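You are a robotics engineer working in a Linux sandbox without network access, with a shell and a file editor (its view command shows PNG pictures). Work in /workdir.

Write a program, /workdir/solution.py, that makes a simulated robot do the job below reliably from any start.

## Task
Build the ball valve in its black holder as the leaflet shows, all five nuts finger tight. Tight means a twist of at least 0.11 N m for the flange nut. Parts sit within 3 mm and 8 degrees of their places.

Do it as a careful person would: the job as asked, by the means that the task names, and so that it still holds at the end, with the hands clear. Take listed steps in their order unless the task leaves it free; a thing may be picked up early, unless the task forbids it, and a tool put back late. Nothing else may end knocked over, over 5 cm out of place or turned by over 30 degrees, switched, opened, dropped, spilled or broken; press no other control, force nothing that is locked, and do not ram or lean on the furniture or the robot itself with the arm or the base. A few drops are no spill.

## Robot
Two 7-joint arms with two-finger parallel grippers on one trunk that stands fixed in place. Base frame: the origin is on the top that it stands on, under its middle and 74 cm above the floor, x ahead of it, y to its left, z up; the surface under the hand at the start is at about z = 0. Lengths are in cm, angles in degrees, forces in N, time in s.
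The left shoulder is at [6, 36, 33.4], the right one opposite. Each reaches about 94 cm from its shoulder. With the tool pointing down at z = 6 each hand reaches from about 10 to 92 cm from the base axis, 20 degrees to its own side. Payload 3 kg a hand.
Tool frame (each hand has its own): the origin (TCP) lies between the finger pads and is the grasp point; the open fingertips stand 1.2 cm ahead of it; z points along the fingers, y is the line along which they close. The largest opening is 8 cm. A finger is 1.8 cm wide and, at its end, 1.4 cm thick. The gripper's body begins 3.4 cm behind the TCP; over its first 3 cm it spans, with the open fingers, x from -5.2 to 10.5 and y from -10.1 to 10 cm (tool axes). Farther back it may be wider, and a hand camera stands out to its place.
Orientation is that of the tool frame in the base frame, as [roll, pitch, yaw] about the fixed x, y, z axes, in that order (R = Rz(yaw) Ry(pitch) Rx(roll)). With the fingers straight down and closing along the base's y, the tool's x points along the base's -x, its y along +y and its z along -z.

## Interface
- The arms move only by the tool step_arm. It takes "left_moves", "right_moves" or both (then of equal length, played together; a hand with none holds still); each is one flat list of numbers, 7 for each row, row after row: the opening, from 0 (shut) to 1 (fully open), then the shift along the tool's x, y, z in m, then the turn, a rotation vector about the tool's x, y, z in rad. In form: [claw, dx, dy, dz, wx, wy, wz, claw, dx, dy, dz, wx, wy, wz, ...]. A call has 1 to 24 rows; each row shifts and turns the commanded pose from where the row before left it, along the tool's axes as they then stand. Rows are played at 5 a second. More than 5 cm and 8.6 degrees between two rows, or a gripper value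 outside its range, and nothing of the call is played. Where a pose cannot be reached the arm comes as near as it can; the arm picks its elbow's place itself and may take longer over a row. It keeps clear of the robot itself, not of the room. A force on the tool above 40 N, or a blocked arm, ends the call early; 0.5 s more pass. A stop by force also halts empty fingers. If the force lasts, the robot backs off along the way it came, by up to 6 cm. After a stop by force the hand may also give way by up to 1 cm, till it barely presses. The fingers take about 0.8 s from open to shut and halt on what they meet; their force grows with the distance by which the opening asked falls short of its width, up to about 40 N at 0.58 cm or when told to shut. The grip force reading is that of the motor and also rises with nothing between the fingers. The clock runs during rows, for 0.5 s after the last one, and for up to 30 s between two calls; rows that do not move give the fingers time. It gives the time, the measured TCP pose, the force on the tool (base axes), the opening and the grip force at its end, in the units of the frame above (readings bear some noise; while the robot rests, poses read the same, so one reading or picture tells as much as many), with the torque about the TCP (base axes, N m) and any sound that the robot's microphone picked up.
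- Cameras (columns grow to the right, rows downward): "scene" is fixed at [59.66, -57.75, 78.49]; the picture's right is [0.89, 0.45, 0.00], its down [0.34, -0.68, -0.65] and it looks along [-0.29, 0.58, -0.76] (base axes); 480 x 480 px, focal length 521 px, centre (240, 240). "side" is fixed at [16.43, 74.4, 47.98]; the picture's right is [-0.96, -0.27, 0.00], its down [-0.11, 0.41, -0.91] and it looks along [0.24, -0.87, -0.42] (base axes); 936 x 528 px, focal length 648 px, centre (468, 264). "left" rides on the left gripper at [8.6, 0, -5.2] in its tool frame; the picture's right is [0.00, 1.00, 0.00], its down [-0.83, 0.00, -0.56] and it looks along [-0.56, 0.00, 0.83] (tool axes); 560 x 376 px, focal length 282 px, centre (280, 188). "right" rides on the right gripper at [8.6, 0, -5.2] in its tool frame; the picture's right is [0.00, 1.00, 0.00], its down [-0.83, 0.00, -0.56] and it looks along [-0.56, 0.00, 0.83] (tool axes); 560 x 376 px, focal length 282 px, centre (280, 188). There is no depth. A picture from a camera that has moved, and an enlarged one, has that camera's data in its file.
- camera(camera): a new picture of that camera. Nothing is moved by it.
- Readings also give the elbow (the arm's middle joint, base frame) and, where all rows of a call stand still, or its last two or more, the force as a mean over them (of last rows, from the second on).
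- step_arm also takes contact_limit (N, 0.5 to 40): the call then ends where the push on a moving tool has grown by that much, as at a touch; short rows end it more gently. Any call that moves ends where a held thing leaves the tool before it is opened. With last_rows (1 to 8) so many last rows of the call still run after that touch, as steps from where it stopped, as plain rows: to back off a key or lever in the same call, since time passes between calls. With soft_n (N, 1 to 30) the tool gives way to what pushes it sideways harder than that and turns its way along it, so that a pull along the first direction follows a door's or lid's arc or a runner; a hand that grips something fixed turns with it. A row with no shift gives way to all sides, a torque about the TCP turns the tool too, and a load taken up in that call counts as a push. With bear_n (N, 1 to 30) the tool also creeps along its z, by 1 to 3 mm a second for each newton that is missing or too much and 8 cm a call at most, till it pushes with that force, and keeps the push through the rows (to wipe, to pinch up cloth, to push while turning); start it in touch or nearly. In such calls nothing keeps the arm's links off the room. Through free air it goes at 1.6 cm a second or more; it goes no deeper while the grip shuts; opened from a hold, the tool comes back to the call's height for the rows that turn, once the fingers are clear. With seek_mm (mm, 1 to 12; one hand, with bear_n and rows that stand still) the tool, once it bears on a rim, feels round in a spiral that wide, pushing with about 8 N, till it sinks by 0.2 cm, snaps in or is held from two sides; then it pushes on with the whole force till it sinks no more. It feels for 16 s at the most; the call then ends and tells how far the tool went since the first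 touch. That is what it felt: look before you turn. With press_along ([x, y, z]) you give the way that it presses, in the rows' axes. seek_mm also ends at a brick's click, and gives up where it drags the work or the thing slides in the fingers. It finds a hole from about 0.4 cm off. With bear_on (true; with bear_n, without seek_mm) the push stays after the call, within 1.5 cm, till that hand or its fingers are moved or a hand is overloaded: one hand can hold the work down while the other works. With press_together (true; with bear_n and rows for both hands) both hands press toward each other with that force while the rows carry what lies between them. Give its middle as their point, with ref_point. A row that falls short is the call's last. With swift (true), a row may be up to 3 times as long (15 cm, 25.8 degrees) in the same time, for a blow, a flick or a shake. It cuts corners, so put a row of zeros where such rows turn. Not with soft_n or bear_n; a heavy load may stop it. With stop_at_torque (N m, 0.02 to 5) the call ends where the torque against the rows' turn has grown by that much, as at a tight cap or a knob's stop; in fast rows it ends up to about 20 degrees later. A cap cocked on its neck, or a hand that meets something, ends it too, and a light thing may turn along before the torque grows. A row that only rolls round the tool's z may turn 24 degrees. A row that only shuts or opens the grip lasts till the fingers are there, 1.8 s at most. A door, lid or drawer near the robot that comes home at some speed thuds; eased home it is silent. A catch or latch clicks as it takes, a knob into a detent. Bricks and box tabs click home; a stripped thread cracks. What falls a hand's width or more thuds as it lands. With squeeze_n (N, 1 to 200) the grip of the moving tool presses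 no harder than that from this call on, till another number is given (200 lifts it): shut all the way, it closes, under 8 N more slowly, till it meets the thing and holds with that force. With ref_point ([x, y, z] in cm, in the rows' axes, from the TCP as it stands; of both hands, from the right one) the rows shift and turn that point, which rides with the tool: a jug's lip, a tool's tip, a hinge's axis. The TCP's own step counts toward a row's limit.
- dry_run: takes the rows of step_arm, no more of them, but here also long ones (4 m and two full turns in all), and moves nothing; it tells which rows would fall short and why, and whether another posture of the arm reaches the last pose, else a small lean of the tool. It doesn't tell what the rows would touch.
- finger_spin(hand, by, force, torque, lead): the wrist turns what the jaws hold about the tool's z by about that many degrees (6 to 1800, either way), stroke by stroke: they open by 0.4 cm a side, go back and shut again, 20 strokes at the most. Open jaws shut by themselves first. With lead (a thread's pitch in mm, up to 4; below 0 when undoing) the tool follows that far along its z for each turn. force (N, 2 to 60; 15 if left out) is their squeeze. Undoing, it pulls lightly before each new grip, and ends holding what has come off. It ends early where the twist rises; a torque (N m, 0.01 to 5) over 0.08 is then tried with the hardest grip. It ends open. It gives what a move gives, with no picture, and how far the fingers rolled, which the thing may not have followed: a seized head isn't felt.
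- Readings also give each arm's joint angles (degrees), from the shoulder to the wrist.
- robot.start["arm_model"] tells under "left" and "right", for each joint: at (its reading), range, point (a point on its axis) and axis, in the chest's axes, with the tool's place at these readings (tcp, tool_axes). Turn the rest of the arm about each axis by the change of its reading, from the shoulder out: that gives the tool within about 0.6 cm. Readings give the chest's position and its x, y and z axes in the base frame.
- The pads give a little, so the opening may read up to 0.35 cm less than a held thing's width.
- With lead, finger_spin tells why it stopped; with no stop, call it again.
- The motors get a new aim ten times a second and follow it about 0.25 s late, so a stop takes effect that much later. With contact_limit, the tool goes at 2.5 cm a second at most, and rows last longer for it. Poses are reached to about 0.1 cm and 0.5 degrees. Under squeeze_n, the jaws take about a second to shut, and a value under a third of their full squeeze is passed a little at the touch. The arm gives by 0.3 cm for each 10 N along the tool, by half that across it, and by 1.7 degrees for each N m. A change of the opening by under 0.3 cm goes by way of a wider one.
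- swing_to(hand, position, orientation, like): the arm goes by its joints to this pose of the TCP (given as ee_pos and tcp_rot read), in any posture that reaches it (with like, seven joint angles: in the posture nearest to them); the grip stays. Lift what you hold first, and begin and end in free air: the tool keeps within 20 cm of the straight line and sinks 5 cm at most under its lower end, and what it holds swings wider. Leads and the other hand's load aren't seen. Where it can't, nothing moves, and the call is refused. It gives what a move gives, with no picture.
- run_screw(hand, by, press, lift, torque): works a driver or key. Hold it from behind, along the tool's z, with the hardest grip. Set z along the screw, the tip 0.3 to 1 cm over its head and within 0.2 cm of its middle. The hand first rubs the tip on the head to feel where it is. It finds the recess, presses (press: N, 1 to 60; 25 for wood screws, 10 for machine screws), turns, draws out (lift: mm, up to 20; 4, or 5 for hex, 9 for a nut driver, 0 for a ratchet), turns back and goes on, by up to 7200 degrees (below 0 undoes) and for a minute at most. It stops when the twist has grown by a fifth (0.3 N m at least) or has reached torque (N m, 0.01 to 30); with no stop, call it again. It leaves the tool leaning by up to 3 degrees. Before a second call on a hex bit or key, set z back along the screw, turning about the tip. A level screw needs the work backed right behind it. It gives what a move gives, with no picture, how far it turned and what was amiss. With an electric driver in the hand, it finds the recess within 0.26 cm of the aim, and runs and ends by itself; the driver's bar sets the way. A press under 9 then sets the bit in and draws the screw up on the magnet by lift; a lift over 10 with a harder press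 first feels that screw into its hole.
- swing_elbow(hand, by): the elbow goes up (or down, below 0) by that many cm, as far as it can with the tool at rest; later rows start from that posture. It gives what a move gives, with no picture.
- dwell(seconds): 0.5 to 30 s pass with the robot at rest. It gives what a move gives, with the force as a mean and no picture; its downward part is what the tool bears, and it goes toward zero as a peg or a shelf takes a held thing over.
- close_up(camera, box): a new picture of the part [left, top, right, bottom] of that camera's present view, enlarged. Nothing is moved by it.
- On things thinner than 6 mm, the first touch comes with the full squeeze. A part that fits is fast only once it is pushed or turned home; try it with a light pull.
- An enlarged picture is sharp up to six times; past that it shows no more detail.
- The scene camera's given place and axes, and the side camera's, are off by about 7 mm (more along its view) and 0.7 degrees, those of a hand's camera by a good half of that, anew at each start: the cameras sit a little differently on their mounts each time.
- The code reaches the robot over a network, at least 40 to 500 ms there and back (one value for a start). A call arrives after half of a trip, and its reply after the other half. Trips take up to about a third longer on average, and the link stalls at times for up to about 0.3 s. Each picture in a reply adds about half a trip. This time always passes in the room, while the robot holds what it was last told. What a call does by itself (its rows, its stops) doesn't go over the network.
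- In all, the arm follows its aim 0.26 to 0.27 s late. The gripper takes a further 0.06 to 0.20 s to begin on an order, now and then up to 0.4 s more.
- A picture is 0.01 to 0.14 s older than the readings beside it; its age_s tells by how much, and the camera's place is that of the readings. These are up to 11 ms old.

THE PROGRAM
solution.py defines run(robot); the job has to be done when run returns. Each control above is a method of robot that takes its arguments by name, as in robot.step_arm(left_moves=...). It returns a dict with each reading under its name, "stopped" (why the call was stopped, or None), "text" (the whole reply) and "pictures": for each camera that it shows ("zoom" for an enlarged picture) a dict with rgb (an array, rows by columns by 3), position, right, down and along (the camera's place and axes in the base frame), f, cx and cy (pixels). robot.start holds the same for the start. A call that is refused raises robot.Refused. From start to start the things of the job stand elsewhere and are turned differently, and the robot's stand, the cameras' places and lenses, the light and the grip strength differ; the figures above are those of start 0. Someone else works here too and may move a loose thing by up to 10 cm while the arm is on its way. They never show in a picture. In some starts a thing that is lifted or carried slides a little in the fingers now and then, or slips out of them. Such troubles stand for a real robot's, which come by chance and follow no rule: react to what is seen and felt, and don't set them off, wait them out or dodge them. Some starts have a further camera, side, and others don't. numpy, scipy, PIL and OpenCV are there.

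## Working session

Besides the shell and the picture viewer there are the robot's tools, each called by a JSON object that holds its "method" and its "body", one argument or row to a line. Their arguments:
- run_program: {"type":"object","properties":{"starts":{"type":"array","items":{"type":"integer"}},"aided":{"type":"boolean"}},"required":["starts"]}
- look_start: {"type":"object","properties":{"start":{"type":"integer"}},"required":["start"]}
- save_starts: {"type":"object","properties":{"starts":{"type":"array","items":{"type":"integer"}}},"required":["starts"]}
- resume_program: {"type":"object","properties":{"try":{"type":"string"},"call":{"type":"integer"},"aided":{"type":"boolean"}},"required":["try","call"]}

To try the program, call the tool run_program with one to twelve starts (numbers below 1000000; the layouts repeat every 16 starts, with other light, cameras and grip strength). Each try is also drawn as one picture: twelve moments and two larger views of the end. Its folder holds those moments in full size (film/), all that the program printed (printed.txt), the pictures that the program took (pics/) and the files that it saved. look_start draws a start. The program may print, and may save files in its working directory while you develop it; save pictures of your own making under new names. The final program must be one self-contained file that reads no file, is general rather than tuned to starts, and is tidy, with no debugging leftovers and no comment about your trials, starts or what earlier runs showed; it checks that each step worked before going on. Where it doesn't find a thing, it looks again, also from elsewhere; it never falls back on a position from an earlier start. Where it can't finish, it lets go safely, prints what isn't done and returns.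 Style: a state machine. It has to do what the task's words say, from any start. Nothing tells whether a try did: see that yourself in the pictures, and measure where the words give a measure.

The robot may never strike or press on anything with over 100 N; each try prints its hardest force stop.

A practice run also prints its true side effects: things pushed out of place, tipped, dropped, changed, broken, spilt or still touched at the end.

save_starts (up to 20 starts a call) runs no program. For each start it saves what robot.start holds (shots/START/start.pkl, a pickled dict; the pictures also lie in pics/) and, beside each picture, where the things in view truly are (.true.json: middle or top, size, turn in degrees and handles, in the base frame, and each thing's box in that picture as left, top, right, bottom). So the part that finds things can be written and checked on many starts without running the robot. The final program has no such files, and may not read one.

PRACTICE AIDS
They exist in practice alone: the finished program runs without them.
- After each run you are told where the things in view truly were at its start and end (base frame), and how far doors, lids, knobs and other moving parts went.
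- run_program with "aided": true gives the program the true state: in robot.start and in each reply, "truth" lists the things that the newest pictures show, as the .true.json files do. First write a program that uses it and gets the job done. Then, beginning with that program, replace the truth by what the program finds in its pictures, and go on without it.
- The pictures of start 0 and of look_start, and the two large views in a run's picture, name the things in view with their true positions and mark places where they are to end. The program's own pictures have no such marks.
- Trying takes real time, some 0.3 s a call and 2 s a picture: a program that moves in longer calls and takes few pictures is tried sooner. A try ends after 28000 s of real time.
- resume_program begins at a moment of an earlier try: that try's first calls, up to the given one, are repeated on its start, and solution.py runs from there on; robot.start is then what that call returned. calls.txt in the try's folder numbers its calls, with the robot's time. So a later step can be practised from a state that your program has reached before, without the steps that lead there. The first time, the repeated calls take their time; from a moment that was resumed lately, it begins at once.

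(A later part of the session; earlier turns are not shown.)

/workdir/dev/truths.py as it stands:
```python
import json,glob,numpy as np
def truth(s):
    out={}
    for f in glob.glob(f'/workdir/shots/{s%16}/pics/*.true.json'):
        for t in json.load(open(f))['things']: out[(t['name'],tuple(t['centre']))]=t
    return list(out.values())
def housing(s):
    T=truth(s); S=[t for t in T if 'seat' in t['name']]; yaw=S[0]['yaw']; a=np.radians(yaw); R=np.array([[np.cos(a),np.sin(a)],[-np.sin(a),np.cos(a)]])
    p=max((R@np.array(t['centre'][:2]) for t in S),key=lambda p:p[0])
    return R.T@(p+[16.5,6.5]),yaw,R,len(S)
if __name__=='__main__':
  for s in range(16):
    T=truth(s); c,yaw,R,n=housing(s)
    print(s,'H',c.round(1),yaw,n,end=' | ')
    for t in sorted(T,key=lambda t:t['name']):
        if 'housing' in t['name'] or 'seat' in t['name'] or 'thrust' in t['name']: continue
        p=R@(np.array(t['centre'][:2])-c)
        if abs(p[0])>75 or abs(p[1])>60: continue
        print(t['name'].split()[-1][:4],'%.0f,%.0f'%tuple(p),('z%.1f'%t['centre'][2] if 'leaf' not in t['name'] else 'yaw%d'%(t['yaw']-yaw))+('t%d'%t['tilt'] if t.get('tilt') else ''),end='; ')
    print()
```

```bash
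cd /workdir; cat dev/hooks.py dev/e4.py dev/mk.sh dev/off.py dev/plan4.py dev/lg.sh dev/sub.py dev/vis.py; ls runs | tail -20; nproc; free -g | head -2
```

```text
# ---- development hooks
import pickle, time, traceback
np.set_printoptions(precision=2,suppress=True,linewidth=200)
LOG=open('log.txt','w')
DEV=dict(calls=0,time=0.,truth={},n=0,t0=time.time())
def log(*a): print('[%d %.0fs]'%(DEV['calls'],DEV['time']),*a,file=LOG,flush=True)
class Spy:
    def __init__(s,robot): s._r=robot; s.start=robot.start; s.Refused=robot.Refused
    def __getattr__(s,name):
        f=getattr(s._r,name)
        def call(**kw):
            DEV['calls']+=1
            try: r=f(**kw)
            except s.Refused as e:
                DEV['calls']-=1; log('REFUSED',name,kw.get('hand'),np.round(kw.get('position',0),1),str(e)[:200]); raise
            DEV['time']=r.get('time',DEV['time']); DEV['last']=r
            for t in r.get('truth') or []: DEV['truth'][(t['name'],tuple(t['centre']))]=t
            if r.get('truth'): DEV['now']=r['truth']
            if name not in('camera','close_up'):
                ex=[l for l in r['text'].split('\n') if l and not l.startswith(('time','left_','right_','chest','stops so')) and 'allow a turn' not in l and 'every row is in reach' not in l]
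                if ex: log('   !',name,['touch' if 'changed by as much' in e else e[:260] for e in ex])
            return r
        return call
_picture=Arm.picture
def picture(self,point=None,size=None):
    v=_picture(self,point,size); DEV['n']+=1; v.id=DEV['n']; v.hand=self.name
    pickle.dump(dict(rgb=v.rgb,f=v.f,centre=v.centre,reported=v.reported,pose=v.pose,tool=self.pose,opening=self.opening,hand=self.name,truth=DEV['last'].get('truth'),point=point,size=size,call=DEV['calls'],tag=DEV.get('tag')),open('v%03d.pkl'%v.id,'wb'))
    return v
Arm.picture=picture
# ---- job hooks
import io, os
NAMES={'valve seat':'seat','valve ball':'ball','bonnet gasket':'gasket','valve bonnet':'bonnet','flange nut':'nut','valve lever':'lever'}
def idmap(robot):
    D={'robot':robot}
    for i,K in enumerate(KINDS):
        D['k%d'%i]=K; D['s%d'%i]=K.shape
    for i,S in enumerate(STEPS): D['step%d'%i]=S
    for n in 'HOLDER HOLDER_MARKS RACKS SHOULDERS PEGS TRAYS LEAFLET_STAND'.split(): D[n]=globals()[n]
    return D
def save_ck(job,state,robot):
    R={id(v):k for k,v in idmap(robot).items()}
    class P(pickle.Pickler):
        def persistent_id(s,o):
            if id(o) in R: return R[id(o)]
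            if isinstance(o,Terrain): return 'none'
            if isinstance(o,type) and o.__name__ in globals() and globals()[o.__name__] is o: return 'cls:'+o.__name__
        def reducer_override(s,o):
            if type(o).__name__ in globals() and globals()[type(o).__name__] is type(o) and hasattr(o,'__dict__'):
                d=dict(o.__dict__)
                if isinstance(o,View): d['_gradients']={}; d['_responses']={}
                return object.__new__,(type(o),),d
            return NotImplemented
    rd=job.bench.arms[0].readings; rd.pop('pictures',None)
    with open('ck%04d_%s.pkl'%(DEV['calls'],state),'wb') as f: P(f).dump((job,state,DEV['calls'],DEV['n']))
def load_ck(path,robot):
    D=idmap(robot)
    class U(pickle.Unpickler):
        def persistent_load(s,k): return None if k=='none' else globals()[k[4:]] if k.startswith('cls:') else D[k]
    job,state,DEV['calls'],DEV['n']=U(open(path,'rb')).load()
    job.bench.chart()
    return job,state
def hf(job,T):
    L=inverse(job.bench.holder)@T; return '%s yaw %.1f tilt %.1f'%(L[:3,3].round(2),yaw_of(L),tilt_of(L))
def truths(job,names=None,near=None,r=8):
    out=[]
    for t in DEV.get('now') or []:
        n=NAMES.get(t['name'],t['name']); c=np.array(t['centre'])
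        if (names is None or n in names) and np.linalg.norm((c-near)[:2])<r and 'housing' not in n and 'leaflet' not in n:
            out.append('%s %s y%d t%d'%(n[:6],apply(inverse(job.bench.holder),c).round(1),wrap(t['yaw']-yaw_of(job.bench.holder)),t['tilt']))
    return '; '.join(out)
def wrap_method(cls,name,after):
    f=getattr(cls,name)
    def g(self,*a,**k):
        pre=dict(self.__dict__); r=f(self,*a,**k); after(self,r,pre,*a,**k); return r
    g.__name__=name; setattr(cls,name,g)
JOB=[None]
def _held(j,r,pre):
    d=inverse(pre['held'])@j.held; fo=j.kind.focus
    log('  held v%d'%DEV['n'],'same' if not r else 'MOVED %s rot %s'%((apply(j.held,fo)-apply(pre['held'],fo)).round(2),np.degrees(rotvec(j.held@inverse(pre['held']))).round(1)),apply(j.held,fo).round(2),'open %.2f |'%j.arm.opening,*[apply(inverse(j.arm.pose),t['centre']).round(1) for t in DEV.get('now') or [] if NAMES.get(t['name'],t['name'])==j.kind.name and np.linalg.norm(t['centre']-j.arm.pose[:3,3])<7])
wrap_method(Job,'measure_held',_held)
wrap_method(Job,'measure_stem',lambda j,r,pre,V: BALL.shape in j.bench.built and log('  stem',[v.id for v in V],'top',apply(inverse(j.bench.holder)@j.ball,[0,0,9.15]).round(2),'yaw %.1f'%j.stem_yaw(),'|',truths(j,['ball'],j.ball[:3,3])))
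wrap_method(Job,'seek_placed',lambda j,r,pre,V: log('  placed',[v.id for v in V],hf(j,r[0]),'h %.2f merit %.2f'%(j.height(r[0]),r[1]),'|',truths(j,[j.kind.name],r[0][:3,3],5 if j.kind is LEVER else 1.8)))
wrap_method(Job,'measure_nut',lambda j,r,pre: log('  nut v%d'%DEV['n'],hf(j,j.placed),'h %.2f merit %.2f'%(j.height(j.placed),r),'|',truths(j,['nut'],j.placed[:3,3],1.5)))
wrap_method(Job,'approach',lambda j,r,pre,O,*p: log('  approach',len(O),None if r is None else '#%d %s cost %.1f lean %.0f yaw %.0f lift %.2f w %.2f'%([o is r for o in O].index(True),r.arm.name,r.cost,angle_between(r.tool[:3,2],-Z),yaw_of(r.tool@DOWN),r.lift,r.grip.width)))
wrap_method(Job,'close_on',lambda j,r,pre,reach,part: log('  gripped %.2f'%j.arm.opening,'refit',(part[:3,3]-reach.part[:3,3]).round(2),'err',(inverse(shift(z=reach.lift)@part@inverse(reach.part)@reach.tool)@j.arm.pose)[:3,3].round(2),'F',j.arm.readings[j.arm.name+'_contact_force']))
def _isin(j,r,pre):
    P=j.arm.pose@j.held; h=j.height(P)
    log('  in' if r else '  NOT IN','h %.2f'%h,'off',(apply(P,j.kind.focus)-apply(j.goal(h),j.kind.focus))[:2].round(2),'F',j.arm.readings[j.arm.name+'_contact_force'],'T',j.arm.readings[j.arm.name+'_wrist_torque'])
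wrap_method(Job,'is_in',_isin)
wrap_method(Bench,'examine',lambda b,r,pre,spot,kind: log('  examine',kind.name,r,[v.id for v in spot.views],hf(JOB[0],spot.pose),{k.name[:6]:round(g[1],2) for k,g in spot.guesses.items()},'|',truths(JOB[0],None,spot.pose[:3,3],2.6 if kind is LEVER else 1.5)))
wrap_method(Bench,'survey',lambda b,r,pre,*a: log('  survey',a,' '.join('%s%.2f(%.0f,%.0f)'%(s.kind.name[:4],s.merit(s.kind),*apply(inverse(b.holder),s.point)[:2]) for s in b.spots if s.kind)))
_Trouble_init=Trouble.__init__
def _t(self,*a): log('  TROUBLE',*a); _Trouble_init(self,*a)
Trouble.__init__=_t
MAXSET=2; MAXREAL=2700
def STOP(job,state): return job.setbacks>=MAXSET or time.time()-DEV['t0']>MAXREAL
def run(robot):
    spy=Spy(robot); state='survey'
    try:
        if 'arm_model' in robot.start and not os.path.exists('/workdir/dev/resume_%s'%robot.start.get('time')): job=Job(spy)
        else:
            job,state=load_ck(open('/workdir/dev/resume.txt').read().strip(),spy)
            job.bench.arms[0].readings.update({k:v for k,v in robot.start.items() if k!='pictures'})
        JOB[0]=job; state=getattr(job,state)
        while state:
            log(state.__name__.upper(),job.kind.name if job.todo else '','cpu %.0f real %.0f'%(time.process_time(),time.time()-DEV['t0']))
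            if state.__name__ not in ('tick_off','recover'): save_ck(job,state.__name__,spy)
            if STOP and STOP(job,state): break
            state=job.advance(state)
        print('left:',len(job.todo),'sim %.0f cpu %.0f'%(DEV['time'],time.process_time()))
    except Exception: log(traceback.format_exc()); print(traceback.format_exc()[-300:])
cd /workdir; cat src/*.py dev/hooks.py $1 > solution.py
# offline access to checkpoints: exec this, then job,state=ck(run,name)
exec(open('/workdir/dev/vis.py').read())
import io,os,traceback
DEV=dict(calls=0,n=0)
def log(*a): print(*a)
_s=open('/workdir/dev/e4.py').read(); exec(_s[:_s.index('def truths(')])
class _R:
    class Refused(Exception): pass
def ck(run,name):
    f=sorted(glob.glob(f'/workdir/runs/{run}/ck{name}*.pkl'))[0]
    return load_ck(f,_R())
def lw(run,i,job=None):
    v=lv(run,i); v.masked[:]=0; v.blockers.append((Shape(finger_blocks(v.raw['opening']),5.0),v.raw['tool']))
    return job.bench.blocked(v) if job else v
exec(open('/workdir/dev/plan2.py').read().split("if __name__")[0])
C=pickle.load(open('dev/cal012.pkl','rb'))
KK={'seat':SEAT,'ball':BALL,'thrust':THRUST_WASHER,'gasket':GASKET,'bonnet':BONNET,'nut':NUT,'ring':PACKING_RING,'bush':BUSH,'lever':LEVER,'steel':STEEL_WASHER}
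def real(s):
    j=setup(s); b=j.bench; M,H=C[s]; tr=pickle.load(open(f'runs/012_start{s}/truth.pkl','rb'))
    for k,t in enumerate(tr):
        F=sorted(glob.glob(f'runs/012_start{s}/part_*_{k}_?.pkl'))
        if len(F)<2 or not t['tilt']: continue
        V=[load(f) for f in F]
        for v in V: v.pose=v.reported@M[v.raw['hand']]; v.blockers=[(RACKS,H)]
        K=KK[F[0].split('_')[-3]]; sp=min([x for x in b.spots if x.kind is K],key=lambda x:np.linalg.norm(x.point-t['centre']))
        p=sp.point if not(K is BALL and t['tilt']>50) else np.array(t['centre'])+[-3.4,0,0]
        sp.guesses={K:locate(K,V,p,1.,b.ground)}; sp.point=sp.pose[:3,3]
    return j
def walk(j,s):
    b=j.bench; out=[]; t0=time.time()
    while j.todo:
        K=j.kind; sp=[x for x in b.spots if x.kind is K]
        if sp:
            sp=sp[0]; T=b.terrain(sp); P=plan(b,K,sp.pose,j.goals(),j.step.release,T); tag=''
            if not P: P=plan(b,K,sp.pose,b.resting_poses(K,b.arms_for(sp.point)[0],T),.5,T); tag='PUTDOWN'
            if tag or tilt_of(sp.pose)>2 or P[0].cost>2.5: out.append('%s t%d %s:%s'%(K.name[:4],tilt_of(sp.pose),tag,'%d/%.1f%s l%d'%(len(P),P[0].cost,P[0].arm.name[0],angle_between(P[0].tool[:3,2],-Z)) if P else 'NONE %s'%(sp.point.round())))
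            b.spots.remove(sp)
        j.placed=j.goal(0)
        if K is NUT and j.step.on_stem:
            O=steadying_options(b,b.built[LEVER.shape][0],b.terrain(LEVER.shape)); out.append('steady '+str([(o.arm.name[0],int(round(angle_between(o.tool[:3,2],-Z))*np.sign(o.tool[2,0])),int(o.arm.chain.margin(o.joints))) for o in O[:4]]))
        j.tick_off()
    print(s,'%.0fs'%(time.time()-t0),' | '.join(out))
if __name__=='__main__':
    for s in [int(a) for a in sys.argv[1:]]: walk(real(s) if s in C else setup(s),s)
#!/bin/sh
# condensed log: lg.sh RUN [from] [to]
grep -v "step_arm \['touch'\]" /workdir/runs/$1/log.txt | sed -n "${2:-1},${3:-\$}p" | sed 's/stopped in row \([0-9]*\) ([a-z]* hand):/row\1/; s/array(//g; s/  */ /g; s/\[ /[/g; s/ \]/]/g' | cut -c1-${W:-210}
def sub(f,a,b,n=1):
    f=f if f.startswith('/') else '/workdir/'+f
    s=open(f).read(); assert s.count(a)>=1,(f,a); assert n!=1 or s.count(a)==1,('ambiguous',f,a); open(f,'w').write(s.replace(a,b))
import sys,pickle,glob,os,time
_src=''.join(open(f).read() for f in sorted(glob.glob('/workdir/src/*.py')))
open('/workdir/dev/_all.py','w').write(_src)
exec(compile(_src,'/workdir/dev/_all.py','exec'))
sys.path.insert(0,'/workdir/dev')
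from tile import tile
np.set_printoptions(precision=3,suppress=True,linewidth=170)
def load(f,mount=None):
    p=pickle.load(open(f,'rb')); v=View(p,mount); v.raw=p; v.name=f; return v
def draw(v,items,k=1,crop=None):
    im=cv2.resize(v.rgb,None,fx=k,fy=k,interpolation=cv2.INTER_CUBIC)
    for sh,T in items:
        P,px,n=v.model_edges(sh,T)
        for q in px: cv2.circle(im,tuple(np.round(((q+.5)*k-.5)*8).astype(int)),6,(255,0,255),-1,cv2.LINE_AA,3)
    return im
from scipy.spatial import cKDTree
def dimfit(mk,d,T,views,spread,reaches=(.4,.3,.2,.12,.08,.06,.05,.04,.04),fixed=(),sd=.1):
    d=dict(d); names=[k for k in d if k not in fixed]; d0=dict(d)
    T=fit(mk(d),T,views,spread,(.5,.4,.3,.2)); 
    for reach in reaches:
        sh=mk(d); S2={k:mk({**d,k:d[k]+1e-6}) for k in names}; rows=[]
        for v in views:
            P,px,n=v.model_edges(sh,T); lim=max(2.5,reach*v.scale(T[:3,3])); off,ww=v.match(px,n,lim); S=v.sensitivity(P,n)
            j=np.zeros((len(P),len(names))); eye=apply(inverse(T),v.eye)
            A=np.concatenate([sh.rims]+sh.contours(eye),1)[0]; idx=cKDTree(A).query(apply(inverse(T),P))[1]
            for k,nm in enumerate(names):
                Bq=np.concatenate([S2[nm].rims]+S2[nm].contours(eye),1)[0]
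                if len(Bq)==len(A): j[:,k]=(((Bq-A)[idx]/1e-6)@T[:3,:3].T*S).sum(1)
            rows.append(np.c_[np.c_[S,np.cross(P-T[:3,3],S),j,off]/lim,ww])
        r=np.vstack(rows); sc=np.r_[spread[:3],np.radians(spread[3:]),[sd]*len(names)]
        x=robust_solve(r[:,:-2]*sc,r[:,-2],r[:,-1],r[:,-2])*sc
        T=nudged(T,x[:6])
        for k,nm in enumerate(names): d[nm]+=x[6+k]
    print(" pose",T[:3,3],T[:3,2],round(yaw_of(T),1),round(tilt_of(T),1),'sup %.2f'%support(mk(d),T,views),{k:round(float(x),3) for k,x in d.items()})
    return d,T
def lv(run,i):
    p=pickle.load(open(f'/workdir/runs/{run}/v{i:03d}.pkl','rb')); R=p['reported']
    v=View(dict(rgb=p['rgb'],f=p['f'],cx=p['centre'][0]+.5,cy=p['centre'][1]+.5,position=R[:3,3],right=R[:3,0],down=R[:3,1],along=R[:3,2])); v.pose=p['pose']; v.raw=p; v.id=i
    v.mask(finger_blocks(p['opening']),v.reported@inverse(CAMERA)); return v
RUNS={s:f'014_start{s}' for s in (1,2,3,4,5,6,7,10,11,12,14,15)}; RUNS.update({0:'013_start0',13:'013_start13'})
NAME={'valve seat':'seat','valve ball':'ball','bonnet gasket':'gasket','valve bonnet':'bonnet','flange nut':'nut','valve lever':'lever'}
def bench(s):
    B=pickle.load(open(f'/workdir/runs/{RUNS[s]}/bench.pkl','rb')); V=[lv(RUNS[s],i) for i in B['ids']]
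    for v,m in zip(V,B['masks']): v.masked=m
    B['views']=V; B['parts']=[(NAME.get(t['name'],t['name']),np.array(t['centre']),t) for t in B['truth'] if NAME.get(t['name'],t['name']) in [k.name for k in KINDS]]
    return B
014_start1
014_start10
014_start11
014_start12
014_start14
014_start15
014_start2
014_start3
014_start4
014_start5
014_start6
014_start7
015_start0
015_start4
015_start8
016_start0
016_start5
017_start0
017_start4
017_start9
2
               total        used        free      shared  buff/cache   available
Mem:               3           0           3           0           0           3
```

```bash
cd /workdir; cat dev/plan2.py; export OMP_NUM_THREADS=1; time python3 dev/plan4.py 1 3 5 6 14 11 10
```

```text
exec(open('/workdir/dev/vis.py').read())
from truths import truth,housing
class R0:
    def __init__(s,n): s.start=pickle.load(open(f'/workdir/shots/{n}/start.pkl','rb'))
KN={k.name:k for k in KINDS}
def setup(s):
    j=Job(R0(s)); b=j.bench; c,yaw,R,n=housing(s); b.holder=shift(*c)@turn(Z,yaw)
    T=truth(s)
    if s in RUNS: 
        B=pickle.load(open(f'/workdir/runs/{RUNS[s]}/bench.pkl','rb')); b.leaflet=B['leaflet']; b.holder=B['holder']; T=B['truth']
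    else:
        L=[t for t in T if 'leaflet' in t['name']][0]; b.leaflet=shift(*L['centre'][:2])@turn(Z,L['yaw'])@shift(y=-9.65)
    b.chart(); b.active=b.arms[0]
    for t in T:
        n=NAME.get(t['name'],t['name'])
        if n not in KN or np.linalg.norm(t['centre'])>100: continue
        K=KN[n]; A=turn(Z,t['yaw'])
        if t['tilt']>30 and K is not LEVER: A=A@turn(Y,t['tilt'])@turn(Z,30*(K is NUT))
        P=shift(*t['centre'][:2])@A
        if K is LEVER: P=P@shift(x=-HUB-4.95)
        if K is BALL: P=P@shift(z=-3.4)
        P[2,3]+=(t['foot_top_z'][0] if t['tilt']<60 else b.ground.height(P[:3,3]))-K.lowest(P)
        if K in(GASKET,LEVER,BONNET) and t['tilt']: P[2,3]=t['centre'][2]+(-.8 if K is BONNET else 0)
        b.spots.append(Spot(P[:3,3],{K:(P,1.)}))
    return j
if __name__=='__main__':
  for s in [int(a) for a in sys.argv[1:]]:
    j=setup(s); b=j.bench; out=[]; t0=time.time()
    while j.todo:
        K=j.kind; sp=[x for x in b.spots if x.kind is K]
        if sp:
            sp=sp[0]; t1=time.time(); P=plan(b,K,sp.pose,j.goals(),j.step.release,b.terrain(sp))
            out.append('%s:%s'%(K.name[:4],'%d/%.1f%s l%d'%(len(P),P[0].cost,P[0].arm.name[0],angle_between(P[0].tool[:3,2],-Z)) if P else 'NONE t%d %s'%(tilt_of(sp.pose),sp.point.round())))
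            b.spots.remove(sp)
        j.placed=j.goal(0)
        if K is NUT:
            O=spin_options(b,shift(z=.8)@j.placed,j.placed,b.terrain()); out[-1]+=' spin%d/%.1f'%(len(O),O[0].cost if O else -1)
        j.tick_off()
    print(s,'%.0fs'%(time.time()-t0),' | '.join(out))
1 7s pack t40 :6/2.6r l10 | nut t99 PUTDOWN:6/5.9l l1 | steady [('r', -55, 26), ('r', -65, 25), ('r', -45, 28), ('r', -75, 24)]
3 6s nut t101 PUTDOWN:NONE [ 18. -25.   1.] | steady [('r', -55, 14), ('r', -65, 13), ('r', -45, 16), ('r', 55, 14)]
5 6s nut t101 PUTDOWN:NONE [36. -0.  1.] | stee t0 :3/2.8l l7 | nut t101 :2/4.6l l36 | steady [('r', -55, 26), ('r', -65, 25), ('r', -45, 28), ('r', -75, 24)]
6 6s gask t11 PUTDOWN:NONE [35. 31.  1.] | nut t97 PUTDOWN:2/7.5l l22 | nut t41 :4/3.0l l19 | nut t37 :6/1.8l l18 | leve t21 :1/2.8l l21 | steady [('r', -55, 14), ('r', -65, 13), ('r', -45, 16), ('r', 55, 14)]
14 7s gask t0 :4/2.8l l11 | nut t0 :6/2.7r l20 | nut t101 PUTDOWN:NONE [49. -2.  1.] | steady [('r', -55, 26), ('r', -65, 25), ('r', -45, 28), ('r', -75, 24)]
11 6s ball t100 PUTDOWN:6/4.4l l35 | gask t11 PUTDOWN:NONE [38. 36.  1.] | leve t7 :4/2.0l l7 | steady [('r', -55, 21), ('r', -65, 20), ('r', -45, 22), ('r', 55, 21)]
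10 8s nut t0 :6/2.9l l29 | steady []
real	0m51.439s
user	0m49.836s
sys	0m1.532s
```

```bash
cd /workdir; grep -n "SCREW\|tighten\|  nut v\|TICK" runs/017_start4/log.txt | sed -n '7,200p' | sed 's/\[[0-9]* [0-9]*s\]//; s/  */ /g' | awk '/tighten/{printf "%s/%s/%s ", $3,$4,$5; next}{print substr($0,1,130)}' | cut -c1-900
```

```text
112: SCREW nut cpu 186 real 596
114: nut v97 [3.47 1.89 8.65] yaw 4.1 tilt 3.4 h 0.67 merit 1.31 | nut [3.5 1.9 8.7] y152 t0
115: nut v98 [3.45 1.91 8.54] yaw 3.4 tilt 3.2 h 0.56 merit 1.34 | nut [3.5 1.9 8.5] y153 t0
116: nut v99 [3.46 1.91 8.36] yaw 3.6 tilt 3.0 h 0.38 merit 1.32 | nut [3.5 1.9 8.4] y154 t0
117: nut v100 [3.48 1.9 8.26] yaw 60.2 tilt 2.7 h 0.28 merit 1.34 | nut [3.5 1.9 8.3] y151 t0
118: nut v101 [3.46 1.92 8.09] yaw 61.5 tilt 2.9 h 0.11 merit 1.12 | nut [3.5 1.9 8.2] y151 t0
-31.9/0.0/1.28 -33.7/0.01/1.28 -35.6/0.06/1.28 -37.5/0.01/1.28 -39.7/0.03/1.28 -41.7/-0.02/1.28 -43.6/0.03/1.28 -45.7/0.02/1.28 -47.5/0.01/1.28 -49.7/0.03/1.28 -51.7/-0.03/1.28 -53.7/-0.01/1.28 -55.5/0.02/1.28 -57.5/0.04/1.28 -59.8/-0.01/1.28 134: nut v102 [3.47 1.9 8.05] yaw 91.1 tilt 2.5 h 0.07 merit 1.32 | nut [3.5 1.9 8.1] y-58 t0
-37.5/0.07/1.28 -39.5/0.08/1.28 -41.5/0.1/1.28 -43.7/0.14/1.28 -45.4/0.13/1.28 -47.4/0.17/1.28 -49.5/0.18/1.28 -51.3/0.29/1.28 144: nut v103 [3.49 1.89 8.02] yaw 101.6 tilt 2.3 h 0.04 merit 1.34 | nut [3.5 1.8 8. ] y132 t0
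145: TICK_OFF nut cpu 189 real 823
161: SCREW nut cpu 199 real 869
163: nut v112 [-3.54 -1.91 8.71] yaw 5.9 tilt 0.8 h 0.73 merit 1.36 | nut [-3.5 -1.9 8.7] y34 t0
164: nut v113 [-3.52 -1.93 8.57] yaw 61.8 tilt 0.9 h 0.59 merit 1.35 | nut [-3.5 -1.9 8.5] y31 t0
165: nut v114 [-3.48 -1.97 8.46] yaw 64.7 tilt 0.8 h 0.48 merit 1.37 | nut [-3.5 -1.9 8.4] y34 t0
166: nut v115 [-3.52 -1.95 8.32] yaw 124.0 tilt 0.4 h 0.34 merit 1.40 | nut [-3.5 -1.9 8.3] y34 t0
167: nut v116 [-3.51 -1.97 8.21] yaw 145.3 tilt 0.3 h 0.23 merit 1.38 | nut [-3.5 -1.9 8.2] y55 t0
168: nut v117 [-3.51 -1.97 8.1 ] yaw 145.2 tilt 0.5 h 0.12 merit 1.29 | nut [-3.5 -1.9 8.1] y55 t0
144.1/0.06/1.24 142.1/0.07/1.24 140.3/0.08/1.24 138.5/0.11/1.24 136.3/0.12/1.24 134.2/0.14/1.24 132.5/0.16/1.24 130.4/0.2/1.24 178: nut v118 [-3.57 -1.9 8.1 ] yaw 163.5 tilt 0.5 h 0.12 merit 1.43 | nut [-3.5 -1.9 8. ] y14 t0
179: TICK_OFF nut cpu 201 real 1036
199: SCREW nut cpu 212 real 1091
201: nut v128 [ 3.45 -1.87 8.7 ] yaw 61.8 tilt 0.2 h 0.72 merit 1.41 | nut [ 3.5 -1.9 8.7] y-147 t0
202: nut v129 [ 3.46 -1.88 8.6 ] yaw 61.7 tilt 0.1 h 0.62 merit 1.39 | nut [ 3.5 -1.9 8.5] y-147 t0
203: nut v130 [ 3.47 -1.93 8.47] yaw 61.7 tilt 0.2 h 0.49 merit 1.42 | nut [ 3.5 -1.9 8.4] y-148 t0
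204: nut v131 [ 3.47 -1.91 8.32] yaw 75.9 tilt 0.2 h 0.34 merit 1.36 | nut [ 3.5 -1.9 8.3] y-133 t0
205: nut v132 [ 3.47 -1.95 8.21] yaw 64.0 tilt 0.4 h 0.23 merit 1.38 | nut [ 3.5 -1.9 8.2] y-145 t0
87.9/-0.02/1.26 86.2/0.03/1.26 84.2/0.02/1.26 82.1/0.0/1.26 79.9/0.02/1.26 77.8/-0.05/1.26 76.1/0.0/1.26 73.8/0.01/1.26 72.1/0.01/1.26 70.0/0.02/1.26 68.1/-0.02/1.26 66.0/0.0/1.26 64.0/-0.03/1.26 62.0/0.0/1.26 60.2/0.04/1.26 221: nut v133 [ 3.48 -1.94 8.14] yaw 80.4 tilt 0.4 h 0.16 merit 0.16 | nut [ 3.5 -1.9 8.1] y2 t0
80.5/0.07/1.24 78.6/0.05/1.24 76.6/0.09/1.24 74.7/0.07/1.24 72.4/0.1/1.24 70.5/0.1/1.24 68.7/0.11/1.25 66.6/0.18/1.25 64.6/0.2/1.25 232: nut v134 [ 3.48 -1.93 7.97] yaw 103.3 tilt 0.4 h -0.01 merit 1.18 | nut [ 3.5 -1.9 8. ] y-169 t0
233: TICK_OFF nut cpu 214 real 1344
254: SCREW nut cpu 221 real 1444
256: nut v144 [-3.56 1.86 8.71] yaw 11.4 tilt 2.1 h 0.73 merit 1.34 | nut [-3.5 1.9 8.7] y-79 t0
257: nut v145 [-3.57 1.91 8.59] yaw 13.9 tilt 1.6 h 0.61 merit 1.34 | nut [-3.6 1.9 8.5] y-75 t0
258: nut v146 [-3.57 1.88 8.46] yaw 14.1 tilt 1.2 h 0.48 merit 1.36 | nut [-3.5 1.9 8.4] y-75 t0
98.2/0.0/1.27 96.2/-0.01/1.27 94.0/0.01/1.27 92.2/0.04/1.27 90.2/0.02/1.27 87.9/0.0/1.27 86.1/0.03/1.27 84.0/-0.01/1.27 82.2/-0.01/1.27 79.9/-0.04/1.27 78.1/0.0/1.27 76.0/-0.03/1.27 74.0/0.01/1.27 72.2/-0.03/1.27 70.2/0.01/1.27 274: nut v147 [-3.56 1.92 8.31] yaw 39.6 tilt 0.9 h 0.33 merit 1.35 | nut [-3.6 1.9 8.3] y-109 t0
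275: nut v148 [-3.56 1.9 8.19] yaw 79.6 tilt 0.9 h 0.21 merit 1.40 | nut [-3.6 1.9 8.2] y-70 t0
276: nut v149 [-3.56 1.91 8.1 ] yaw 137.5 tilt 0.7 h 0.12 merit 1.31 | nut [-3.5 1.9 8.1] y-71 t0
71.0/0.06/1.29 69.0/0.12/1.29 67.2/0.09/1.3 65.2/0.15/1.3 63.2/0.12/1.3 61.2/0.14/1.3 59.1/0.13/1.28 57.3/0.18/1.33 55.2/0.13/1.34 53.5/0.15/1.34 50.9/0.07/1.37 49.1/0.11/1.37 47.3/0.11/1.38 45.3/0.13/1.38 43.2/0.08/1.39 293: nut v150 [-3.54 1.95 8.07] yaw 157.8 tilt 0.6 h 0.09 merit 1.38 | nut [-3.5 1.9 8. ] y-110 t0
66.1/0.2/1.24 296: nut v151 [-3.55 1.91 8.07] yaw 158.9 tilt 0.6 h 0.09 merit 1.47 | nut [-3.5 1.9 8. ] y-110 t0
297: TICK_OFF nut cpu 223 real 1825
324: TICK_OFF packing ring cpu 235 real 1923
345: TICK_OFF gland bush cpu 239 real 1991
363: TICK_OFF lever cpu 246 real 2049
379: TICK_OFF steel washer cpu 250 real 2101
398: SCREW nut cpu 257 real 2187
400: nut v203 [ 0.12 0.04 13.12] yaw 25.1 tilt 1.3 h 0.72 merit 1.18 | nut [ 0.1 -0. 13. ] y176 t1
401: nut v204 [ 0.09 0.01 12.89] yaw 25.6 tilt 1.2 h 0.49 merit 1.32 | nut [ 0.1 -0. 12.9] y176 t1
402: nut v205 [ 0.1 0.02 12.79] yaw 34.8 tilt 1.0 h 0.39 merit 1.28 | nut [ 0.1 -0. 12.8] y-174 t1
403: nut v206 [ 0.11 0.01 12.66] yaw 54.2 tilt 0.8 h 0.26 merit 1.33 | nut [ 0.1 -0. 12.7] y-155 t1
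404: nut v207 [ 0.09 -0.01 12.53] yaw 70.6 tilt 0.9 h 0.13 merit 1.30 | nut [ 0.1 -0. 12.5] y-137 t1
-179.7/0.03/1.23 178.3/0.03/1.23 176.4/0.04/1.23 174.2/0.03/1.23 172.2/0.04/1.23 170.3/0.03/1.23 168.3/0.04/1.23 166.1/0.04/1.23 164.5/0.07/1.23 162.5/0.04/1.23 160.3/0.05/1.23 158.2/0.04/1.23 156.5/0.06/1.23 154.4/0.05/1.23 152.2/0.05/1.23 421: nut v208 [ 0.12 -0.02 12.47] yaw 69.7 tilt 1.0 h 0.07 merit 1.07 | nut [ 0.2 -0. 12.5] y-24 t2
-171.1/0.03/1.26 -173.2/0.06/1.26 -175.2/0.02/1.26 -177.4/0.05/1.26 -179.1/0.03/1.26 179.0/0.02/1.26 176.8/0.07/1.26 174.9/0.05/1.26 172.9/0.02/1.26 171.0/0.04/1.26 168.8/0.07/1.26 166.9/0.05/1.26 165.0/0.06/1.26 163.0/0.0/1.26 160.8/0.04/1.26 438: nut v209 [ 0.16 -0.02 12.49] yaw 74.0 tilt 0.8 h 0.09 merit 1.20 | nut [ 0.2 -0. 12.4] y-77 t2
-157.7/0.03/1.26 -159.9/0.05/1.26 -161.8/0.06/1.26 -163.8/0.1/1.26 -165.8/0.05/1.26 -168.1/0.07/1.26 -170.0/0.05/1.26 -172.0/0.02/1.26 -174.0/0.07/1.26 -175.9/0.04/1.26 -178.1/0.02/1.26 -179.9/0.07/1.26 178.1/0.04/1.26 176.2/0.05/1.26 174.1/0.01/1.26 455: nut v210 [ 0.18 -0.02 12.44] yaw 85.9 tilt 0.9 h 0.04 merit 1.10 | nut [ 0.2 -0. 12.4] y-125 t2
-152.8/0.05/1.27 -154.8/0.08/1.27 -156.9/0.08/1.27 -159.0/0.07/1.27 -161.0/0.06/1.27 -162.9/0.06/1.27 -165.1/0.06/1.27 -166.9/0.05/1.26 -168.8/0.03/1.26 -170.9/0.08/1.26 -173.0/0.08/1.26 -175.1/0.09/1.26 -176.7/0.11/1.26 
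```

```bash
cd /workdir; W=200 sh dev/lg.sh 015_start8 | tail -40; cat runs/017_start4/printed.txt | tail; ls runs/017_start4 | grep -v "^v\|^ck"; du -sh runs; df -h /workdir | tail -1
```

```text
[791 1401s] survey () gask1.18(-27,4) leve1.28(31,-3) bonn1.11(18,-29) pack1.03(17,18) glan0.99(23,4) nut0.99(39,-3) nut1.16(3,-19) nut1.01(17,-2) nut1.05(-10,8) nut0.94(27,-7) nut0.77(-13,11) stee0.7
[797 1443s] examine thrust washer False [252, 253] [16.77 17.69 0.38] yaw -120.0 tilt 0.0 {'packin': 1.12} | packin [16.7 17.7 0.4] y-11 t0
[797 1443s] TROUBLE no thrust washer is to be seen
[797 1443s] RECOVER thrust washer cpu 323 real 1759
[797 1443s] FIND thrust washer cpu 323 real 1759
[827 1488s] survey () gask1.16(-27,3) leve1.29(29,-2) bonn1.02(18,-29) pack1.02(17,18) glan1.07(23,4) nut1.16(38,-3) nut0.99(2,-20) nut1.00(17,-2) nut1.16(-10,8) nut1.14(26,-7) nut0.72(-13,11) nut0.87
[833 1529s] examine thrust washer False [268, 269] [1.73 -29.8 1.2] yaw 90.0 tilt 0.0 {'thrust': 0.24, 'nut': np.float64(0.34), 'gland ': np.float64(0.22)} | 
[839 1546s] examine thrust washer False [270, 271] [16.75 17.7 0.38] yaw 90.0 tilt 0.0 {'packin': 0.94} | packin [16.7 17.7 0.4] y-11 t0
[879 1614s] survey () gask1.16(-27,5) leve1.27(29,-2) bonn1.01(18,-29) pack1.13(17,18) glan1.01(23,4) nut1.02(38,-3) nut1.07(3,-19) nut0.85(-10,8) nut1.14(17,-2) nut1.05(26,-7) stee1.12(-17,6) nut0.72
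[885 1655s] examine thrust washer False [289, 290] [16.77 17.69 0.38] yaw -149.9 tilt 0.0 {'packin': 1.12} | packin [16.7 17.7 0.4] y-11 t0
[885 1655s] TROUBLE no thrust washer is to be seen
[885 1655s] RECOVER thrust washer cpu 405 real 2019
[885 1655s] FIND thrust washer cpu 405 real 2019
[915 1697s] survey () gask1.16(-27,3) leve1.27(29,-2) bonn0.80(18,-29) pack1.01(17,18) glan1.06(23,4) nut1.12(38,-3) nut1.04(17,-2) nut1.07(2,-20) nut1.11(-10,8) nut1.16(26,-7) nut0.71(-13,11) nut0.71
[921 1738s] examine thrust washer False [305, 306] [16.77 17.67 0.41] yaw 90.0 tilt 0.0 {'packin': 1.12} | packin [16.7 17.7 0.4] y-11 t0
[951 1779s] survey () gask1.18(-27,6) leve1.26(29,-2) bonn1.10(18,-29) pack1.02(17,18) glan1.05(23,4) nut1.14(38,-3) nut1.10(2,-20) nut1.19(-10,8) nut1.01(17,-2) nut1.18(26,-7) nut0.82(2,-30) stee0.76
[957 1819s] examine thrust washer False [321, 322] [1.74 -29.81 1.2] yaw 90.0 tilt 0.0 {'thrust': 0.34, 'nut': 0.41, 'gland ': 0.17} | 
[963 1835s] examine thrust washer False [323, 324] [16.74 17.72 0.34] yaw 90.0 tilt 0.0 {'packin': 1.02} | packin [16.7 17.7 0.4] y-11 t0
[963 1835s] TROUBLE no thrust washer is to be seen
[963 1835s] RECOVER thrust washer cpu 473 real 2223
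[963 1835s] FIND thrust washer cpu 473 real 2223
[997 1883s] survey () gask1.17(-27,5) leve1.31(29,-2) bonn1.06(19,-29) pack1.14(17,18) glan0.98(23,4) nut1.03(38,-3) nut0.95(2,-19) nut1.05(-10,8) nut1.08(17,-2) nut1.04(27,-7) stee1.11(-17,6) nut0.73
[1003 1922s] examine thrust washer False [341, 342] [16.76 17.7 0.39] yaw 90.0 tilt 0.0 {'packin': 1.12} | packin [16.7 17.7 0.4] y-11 t0
[1031 1962s] survey () gask1.16(-27,3) leve1.28(29,-2) bonn1.04(18,-29) pack1.01(17,18) glan1.07(23,4) nut1.11(39,-3) nut1.06(17,-2) nut1.20(-10,8) nut1.13(2,-20) nut1.24(26,-7) nut0.70(-16,7) nut0.87
[1037 1998s] examine thrust washer False [356, 357] [2.29 -31.55 0.47] yaw -164.2 tilt 113.8 {'thrust': 0.35, 'nut': np.float64(0.75), 'gland ': 0.19} | 
[1043 2014s] examine thrust washer False [358, 359] [16.75 17.67 0.37] yaw 90.0 tilt 0.0 {'packin': 0.98} | packin [16.7 17.7 0.4] y-11 t0
[1043 2014s] TROUBLE no thrust washer is to be seen
[1043 2014s] RECOVER thrust washer cpu 541 real 2418
[1043 2014s] FIND thrust washer cpu 541 real 2418
[1077 2062s] survey () gask1.18(-27,5) leve1.26(29,-2) bonn1.07(18,-28) pack1.14(17,18) glan1.02(23,4) nut0.94(38,-3) nut0.91(2,-19) nut1.12(17,-2) nut0.94(-10,8) nut1.02(26,-7) nut0.81(-13,11) stee1.
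[1109 2137s] survey () gask1.16(-27,4) leve1.30(29,-2) bonn1.11(19,-29) pack1.04(17,18) nut1.11(3,-19) nut1.05(38,-3) nut1.27(-10,8) glan0.99(23,4) nut1.05(26,-7) nut0.98(17,-2) stee1.09(-18,6) nut0.8
[1113 2170s] examine thrust washer False [391, 392] [16.76 17.67 0.34] yaw 30.1 tilt 0.0 {'packin': 1.02} | packin [16.7 17.7 0.4] y-11 t0
[1113 2170s] TROUBLE no thrust washer is to be seen
[1113 2170s] RECOVER thrust washer cpu 602 real 2602
[1113 2170s] FIND thrust washer cpu 602 real 2602
[1145 2222s] survey () gask1.16(-26,4) leve1.31(29,-2) bonn1.05(19,-29) pack1.14(17,18) glan1.01(23,4) nut0.97(38,-3) nut0.83(-10,8) nut1.02(3,-19) nut1.06(17,-2) nut1.06(26,-7) stee0.97(-17,6)
[1175 2294s] survey () gask1.17(-26,4) leve1.30(29,-2) bonn1.17(19,-28) pack1.05(17,18) nut1.08(3,-19) nut0.98(39,-3) nut1.15(-10,8) glan1.00(23,4) nut0.97(17,-2) nut1.24(26,-7) nut0.75(-13,11) nut0.7
[1179 2329s] examine thrust washer False [422, 423] [16.76 17.7 0.38] yaw 90.0 tilt 0.0 {'packin': 0.98} | packin [16.7 17.7 0.4] y-11 t0
[1179 2329s] TROUBLE no thrust washer is to be seen
[1179 2329s] GIVE_UP thrust washer cpu 674 real 2810
left: 1 sim 1818 cpu 260
calls.txt
film
film.png
log.txt
pics
printed.txt
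solution.py
2.6G	runs
/dev/vda        252G  4.1G   78G   5% /
```

```bash
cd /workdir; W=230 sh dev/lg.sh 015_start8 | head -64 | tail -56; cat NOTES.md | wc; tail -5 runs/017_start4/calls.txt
```

```text
[106 193s] gripped 0.61 refit [-0. 0. -0.02] F [-0.6, -2.0, 0.5]
[109 195s] held v35 merit 1.23 moved [0.03 -0.04 -0.11] rot [0.2 0.2 0.3] focus [-0.14 -0.04 1.87] open 0.61 | truth [[-0.1, 0. , 1.9])]
[109 195s] CARRY seat cpu 59 real 257
[115 208s] held v36 merit 1.28 moved [0.15 0.01 -0.09] rot [-0.2 3.8 0.5] focus [0.01 -0.03 1.78] open 0.61 | truth [[-0.1, 0.1, 1.9])]
[115 208s] INSERT seat cpu 59 real 297
[117 211s] down row6 h 3.76 err [-0.07 0.02 2.05] F [-0.7, -0.3, 0.5] T [0.0, 0.0, 0.01]
[119 212s] held v37 merit 1.28 moved [0. -0.03 -0.05] rot [0. -0.1 0.] focus [0.01 -0.06 1.73] open 0.61 | truth [[-0.1, 0. , 1.8])]
[121 215s] down row3 h 4.34 err [0.01 0.1 2.63] F [1.3, -0.8, 0.2] T [0.0, 0.01, -0.01]
[123 216s] held v38 merit 1.28 moved [0.03 0.03 -0.07] rot [-0.1 1.1 -0.] focus [0.05 -0.03 1.66] open 0.61 | truth [[-0.1, -0. , 1.9])]
[125 219s] down row5 h 4.13 err [0.05 -0.03 2.41] F [0.5, -0.2, 0.5] T [-0.03, -0.01, -0.04]
[127 220s] held v39 merit 0.77 moved [-0. -0.03 -0.01] rot [0.5 0.1 -0.6] focus [0.04 -0.06 1.65] open 0.61 | truth [[-0.2, -0. , 1.9])]
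[129 222s] down row2 h 4.44 err [0.07 0.01 2.73] F [-0.4, 0.2, -0.1] T [-0.04, 0.02, 0.0]
[131 223s] held v40 merit 1.29 moved [0.03 0.02 -0.04] rot [0. 0.8 0.1] focus [0.07 -0.04 1.62] open 0.61 | truth [[-0.1, -0. , 1.8])]
[133 226s] down row3 h 4.43 err [0.07 0.01 2.72] F [0.7, -0.1, 0.6] T [-0.02, 0.0, -0.02]
[135 227s] held v41 merit 0.74 moved [0.02 -0.01 -0.] rot [0.1 1. -0.2] focus [0.09 -0.05 1.61] open 0.61 | truth [[-0.1, -0. , 1.9])]
[137 230s] down row5 h 3.97 err [-0.04 -0.01 2.25] F [-0.4, -0.7, -0.1] T [-0.04, 0.01, 0.01]
[139 231s] held v42 merit 0.75 moved [0.01 0.01 -0.02] rot [0. 0.1 -0.] focus [0.1 -0.04 1.59] open 0.61 | truth [[-0.1, 0. , 1.8])]
[141 234s] down row6 h 4.03 err [-0.09 -0.02 2.31] F [0.3, 0.5, 0.8] T [-0.03, 0.01, -0.02]
[143 235s] held v43 merit 0.74 moved [0.02 -0.02 0.01] rot [-0. 0.7 -0.] focus [0.12 -0.06 1.6] open 0.61 | truth [[-0.1, -0. , 1.9])]
[145 238s] down row4 h 4.15 err [-0.01 -0.01 2.44] F [0.4, 0.5, 1.2] T [0.02, -0.01, -0.01]
[147 239s] held v44 merit 0.74 moved [-0.01 0.01 -0.02] rot [-0. -0.5 0.] focus [0.11 -0.05 1.58] open 0.61 | truth [[-0.1, 0. , 1.8])]
[149 242s] down row3 h 4.20 err [0.07 -0.03 2.49] F [-0.3, -0.2, 0.4] T [-0.01, -0.02, 0.01]
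[151 243s] held v45 merit 1.25 moved [-0. -0.03 0.01] rot [0.2 -0.2 -0.] focus [0.11 -0.07 1.59] open 0.61 | truth [[-0.1, -0. , 1.8])]
[153 245s] down row2 h 4.59 err [0.07 0.11 2.88] F [-0.5, 0.2, 0.9] T [0.0, 0.01, 0.0]
[155 246s] held v46 merit 0.76 moved [0.05 0.04 0.01] rot [-0. 1.6 0.] focus [0.16 -0.04 1.59] open 0.61 | truth [[-0.1, -0. , 1.9])]
[157 249s] down row3 h 4.49 err [0.04 0.01 2.78] F [-0.5, -0.8, 0.8] T [-0.02, -0.02, 0.01]
[159 250s] held v47 merit 1.25 moved [-0.03 0.01 -0.03] rot [0.1 -0.3 -0.] focus [0.13 -0.03 1.57] open 0.61 | truth [[-0.1, -0. , 1.8])]
[161 252s] down row4 h 4.08 err [0.06 0.1 2.37] F [0.7, 0.1, -0.1] T [-0.01, 0.01, 0.03]
[163 254s] held v48 merit 0.72 moved [-0. -0.02 -0.01] rot [-0. -1. -0.2] focus [0.13 -0.05 1.55] open 0.61 | truth [[-0.2, -0. , 1.8])]
[165 257s] down row5 h 4.11 err [-0.05 -0.07 2.4] F [-0.1, -0.3, 0.0] T [0.03, -0.01, -0.01]
[167 258s] held v49 merit 0.71 moved [-0.01 -0. 0.01] rot [-0.1 -0.9 0.1] focus [0.12 -0.05 1.57] open 0.61 | truth [[-0.2, -0. , 1.9])]
[169 260s] down row3 h 4.25 err [0.05 0.03 2.54] F [0.0, -0.1, -0.2] T [0.02, 0.01, -0.04]
[171 261s] held v50 merit 1.30 moved [-0. 0.01 0.02] rot [-0. 0. 0.1] focus [0.12 -0.04 1.58] open 0.61 | truth [[-0.1, -0. , 1.8])]
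[171 261s] TROUBLE it does not go in
[171 261s] RECOVER seat cpu 60 real 432
[171 261s] PUT_DOWN seat cpu 60 real 432
[174 269s] down row8 h -1.73 err [0.16 0.08 0.34] F [-0.3, 0.4, 1.5] T [0.01, 0.05, -0.01]
[175 270s] FIND seat cpu 60 real 453
[181 278s] examine seat True [51, 52] [35.57 17.78 1.9] yaw 99.1 tilt 0.0 {'seat': 1.05} | seat [35.5 17.8 1.9] y99 t0
[181 278s] PICK seat cpu 61 real 462
[184 284s] approach 6 #0 right cost 0.8 lean 0 yaw -81 lift 0.00 w 0.62
[188 288s] gripped 0.63 refit [0.01 0.02 -0.] F [0.9, 0.4, -0.4]
[191 291s] held v54 merit 1.31 moved [0.04 -0.03 -0.04] rot [0.4 0.9 0.2] focus [-0.05 -0.03 2.23] open 0.63 | truth [[-0.1, 0. , 2.3])]
[191 291s] CARRY seat cpu 61 real 479
[194 296s] held v55 merit 1.33 moved [0.13 -0. -0.09] rot [-0.2 3.3 0.3] focus [0.08 -0.04 2.14] open 0.63 | truth [[-0.1, -0. , 2.3])]
[194 296s] INSERT seat cpu 61 real 490
[196 299s] down row5 h 4.01 err [0.1 0.04 2.63] F [0.0, 0.0, 0.6] T [-0.02, 0.01, -0.01]
[198 300s] held v56 merit 0.81 moved [0.06 0.02 -0.08] rot [0.2 1.7 -0.3] focus [0.13 -0.02 2.06] open 0.63 | truth [[-0. , -0. , 2.3])]
[200 303s] down row5 h 4.04 err [0.01 0.08 2.67] F [-0.3, -0.7, 1.3] T [-0.07, -0.03, -0.04]
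[202 305s] held v57 merit 1.34 moved [-0.02 -0.02 -0.02] rot [0.1 -0.6 -0.1] focus [0.11 -0.04 2.04] open 0.63 | truth [[-0. , 0. , 2.2])]
[204 307s] down row3 h 4.19 err [0.07 0.03 2.81] F [-0.5, -0.3, 0.1] T [-0.01, -0.03, -0.01]
[206 308s] held v58 merit 0.82 moved [0.03 0. -0.01] rot [0.5 0.8 -0.3] focus [0.14 -0.04 2.03] open 0.63 | truth [[-0.1, -0. , 2.3])]
[208 311s] down row5 h 4.09 err [0.02 0.02 2.72] F [-0.8, -0.7, -0.3] T [-0.03, 0.0, 0.01]
[210 312s] held v59 merit 1.36 moved [0.02 -0.03 0.] rot [-0. 0.2 0.] focus [0.16 -0.07 2.04] open 0.63 | truth [[-0. , 0. , 2.3])]
[212 316s] down row5 h 4.06 err [0.04 0.02 2.68] F [-0.8, -0.5, -0.4] T [-0.03, 0.02, 0.0]
[214 317s] held v60 merit 1.36 moved [0. -0.01 -0.01] rot [0.1 -0.1 -0.1] focus [0.16 -0.08 2.03] open 0.63 | truth [[-0. , -0.1, 2.2])]
     53    1477    8982
1022 1814.5 s step_arm
1023 1815.8 s step_arm
1024 1816.8 s step_arm
1025 1817.8 s step_arm
1026 1817.8 s close_up
```

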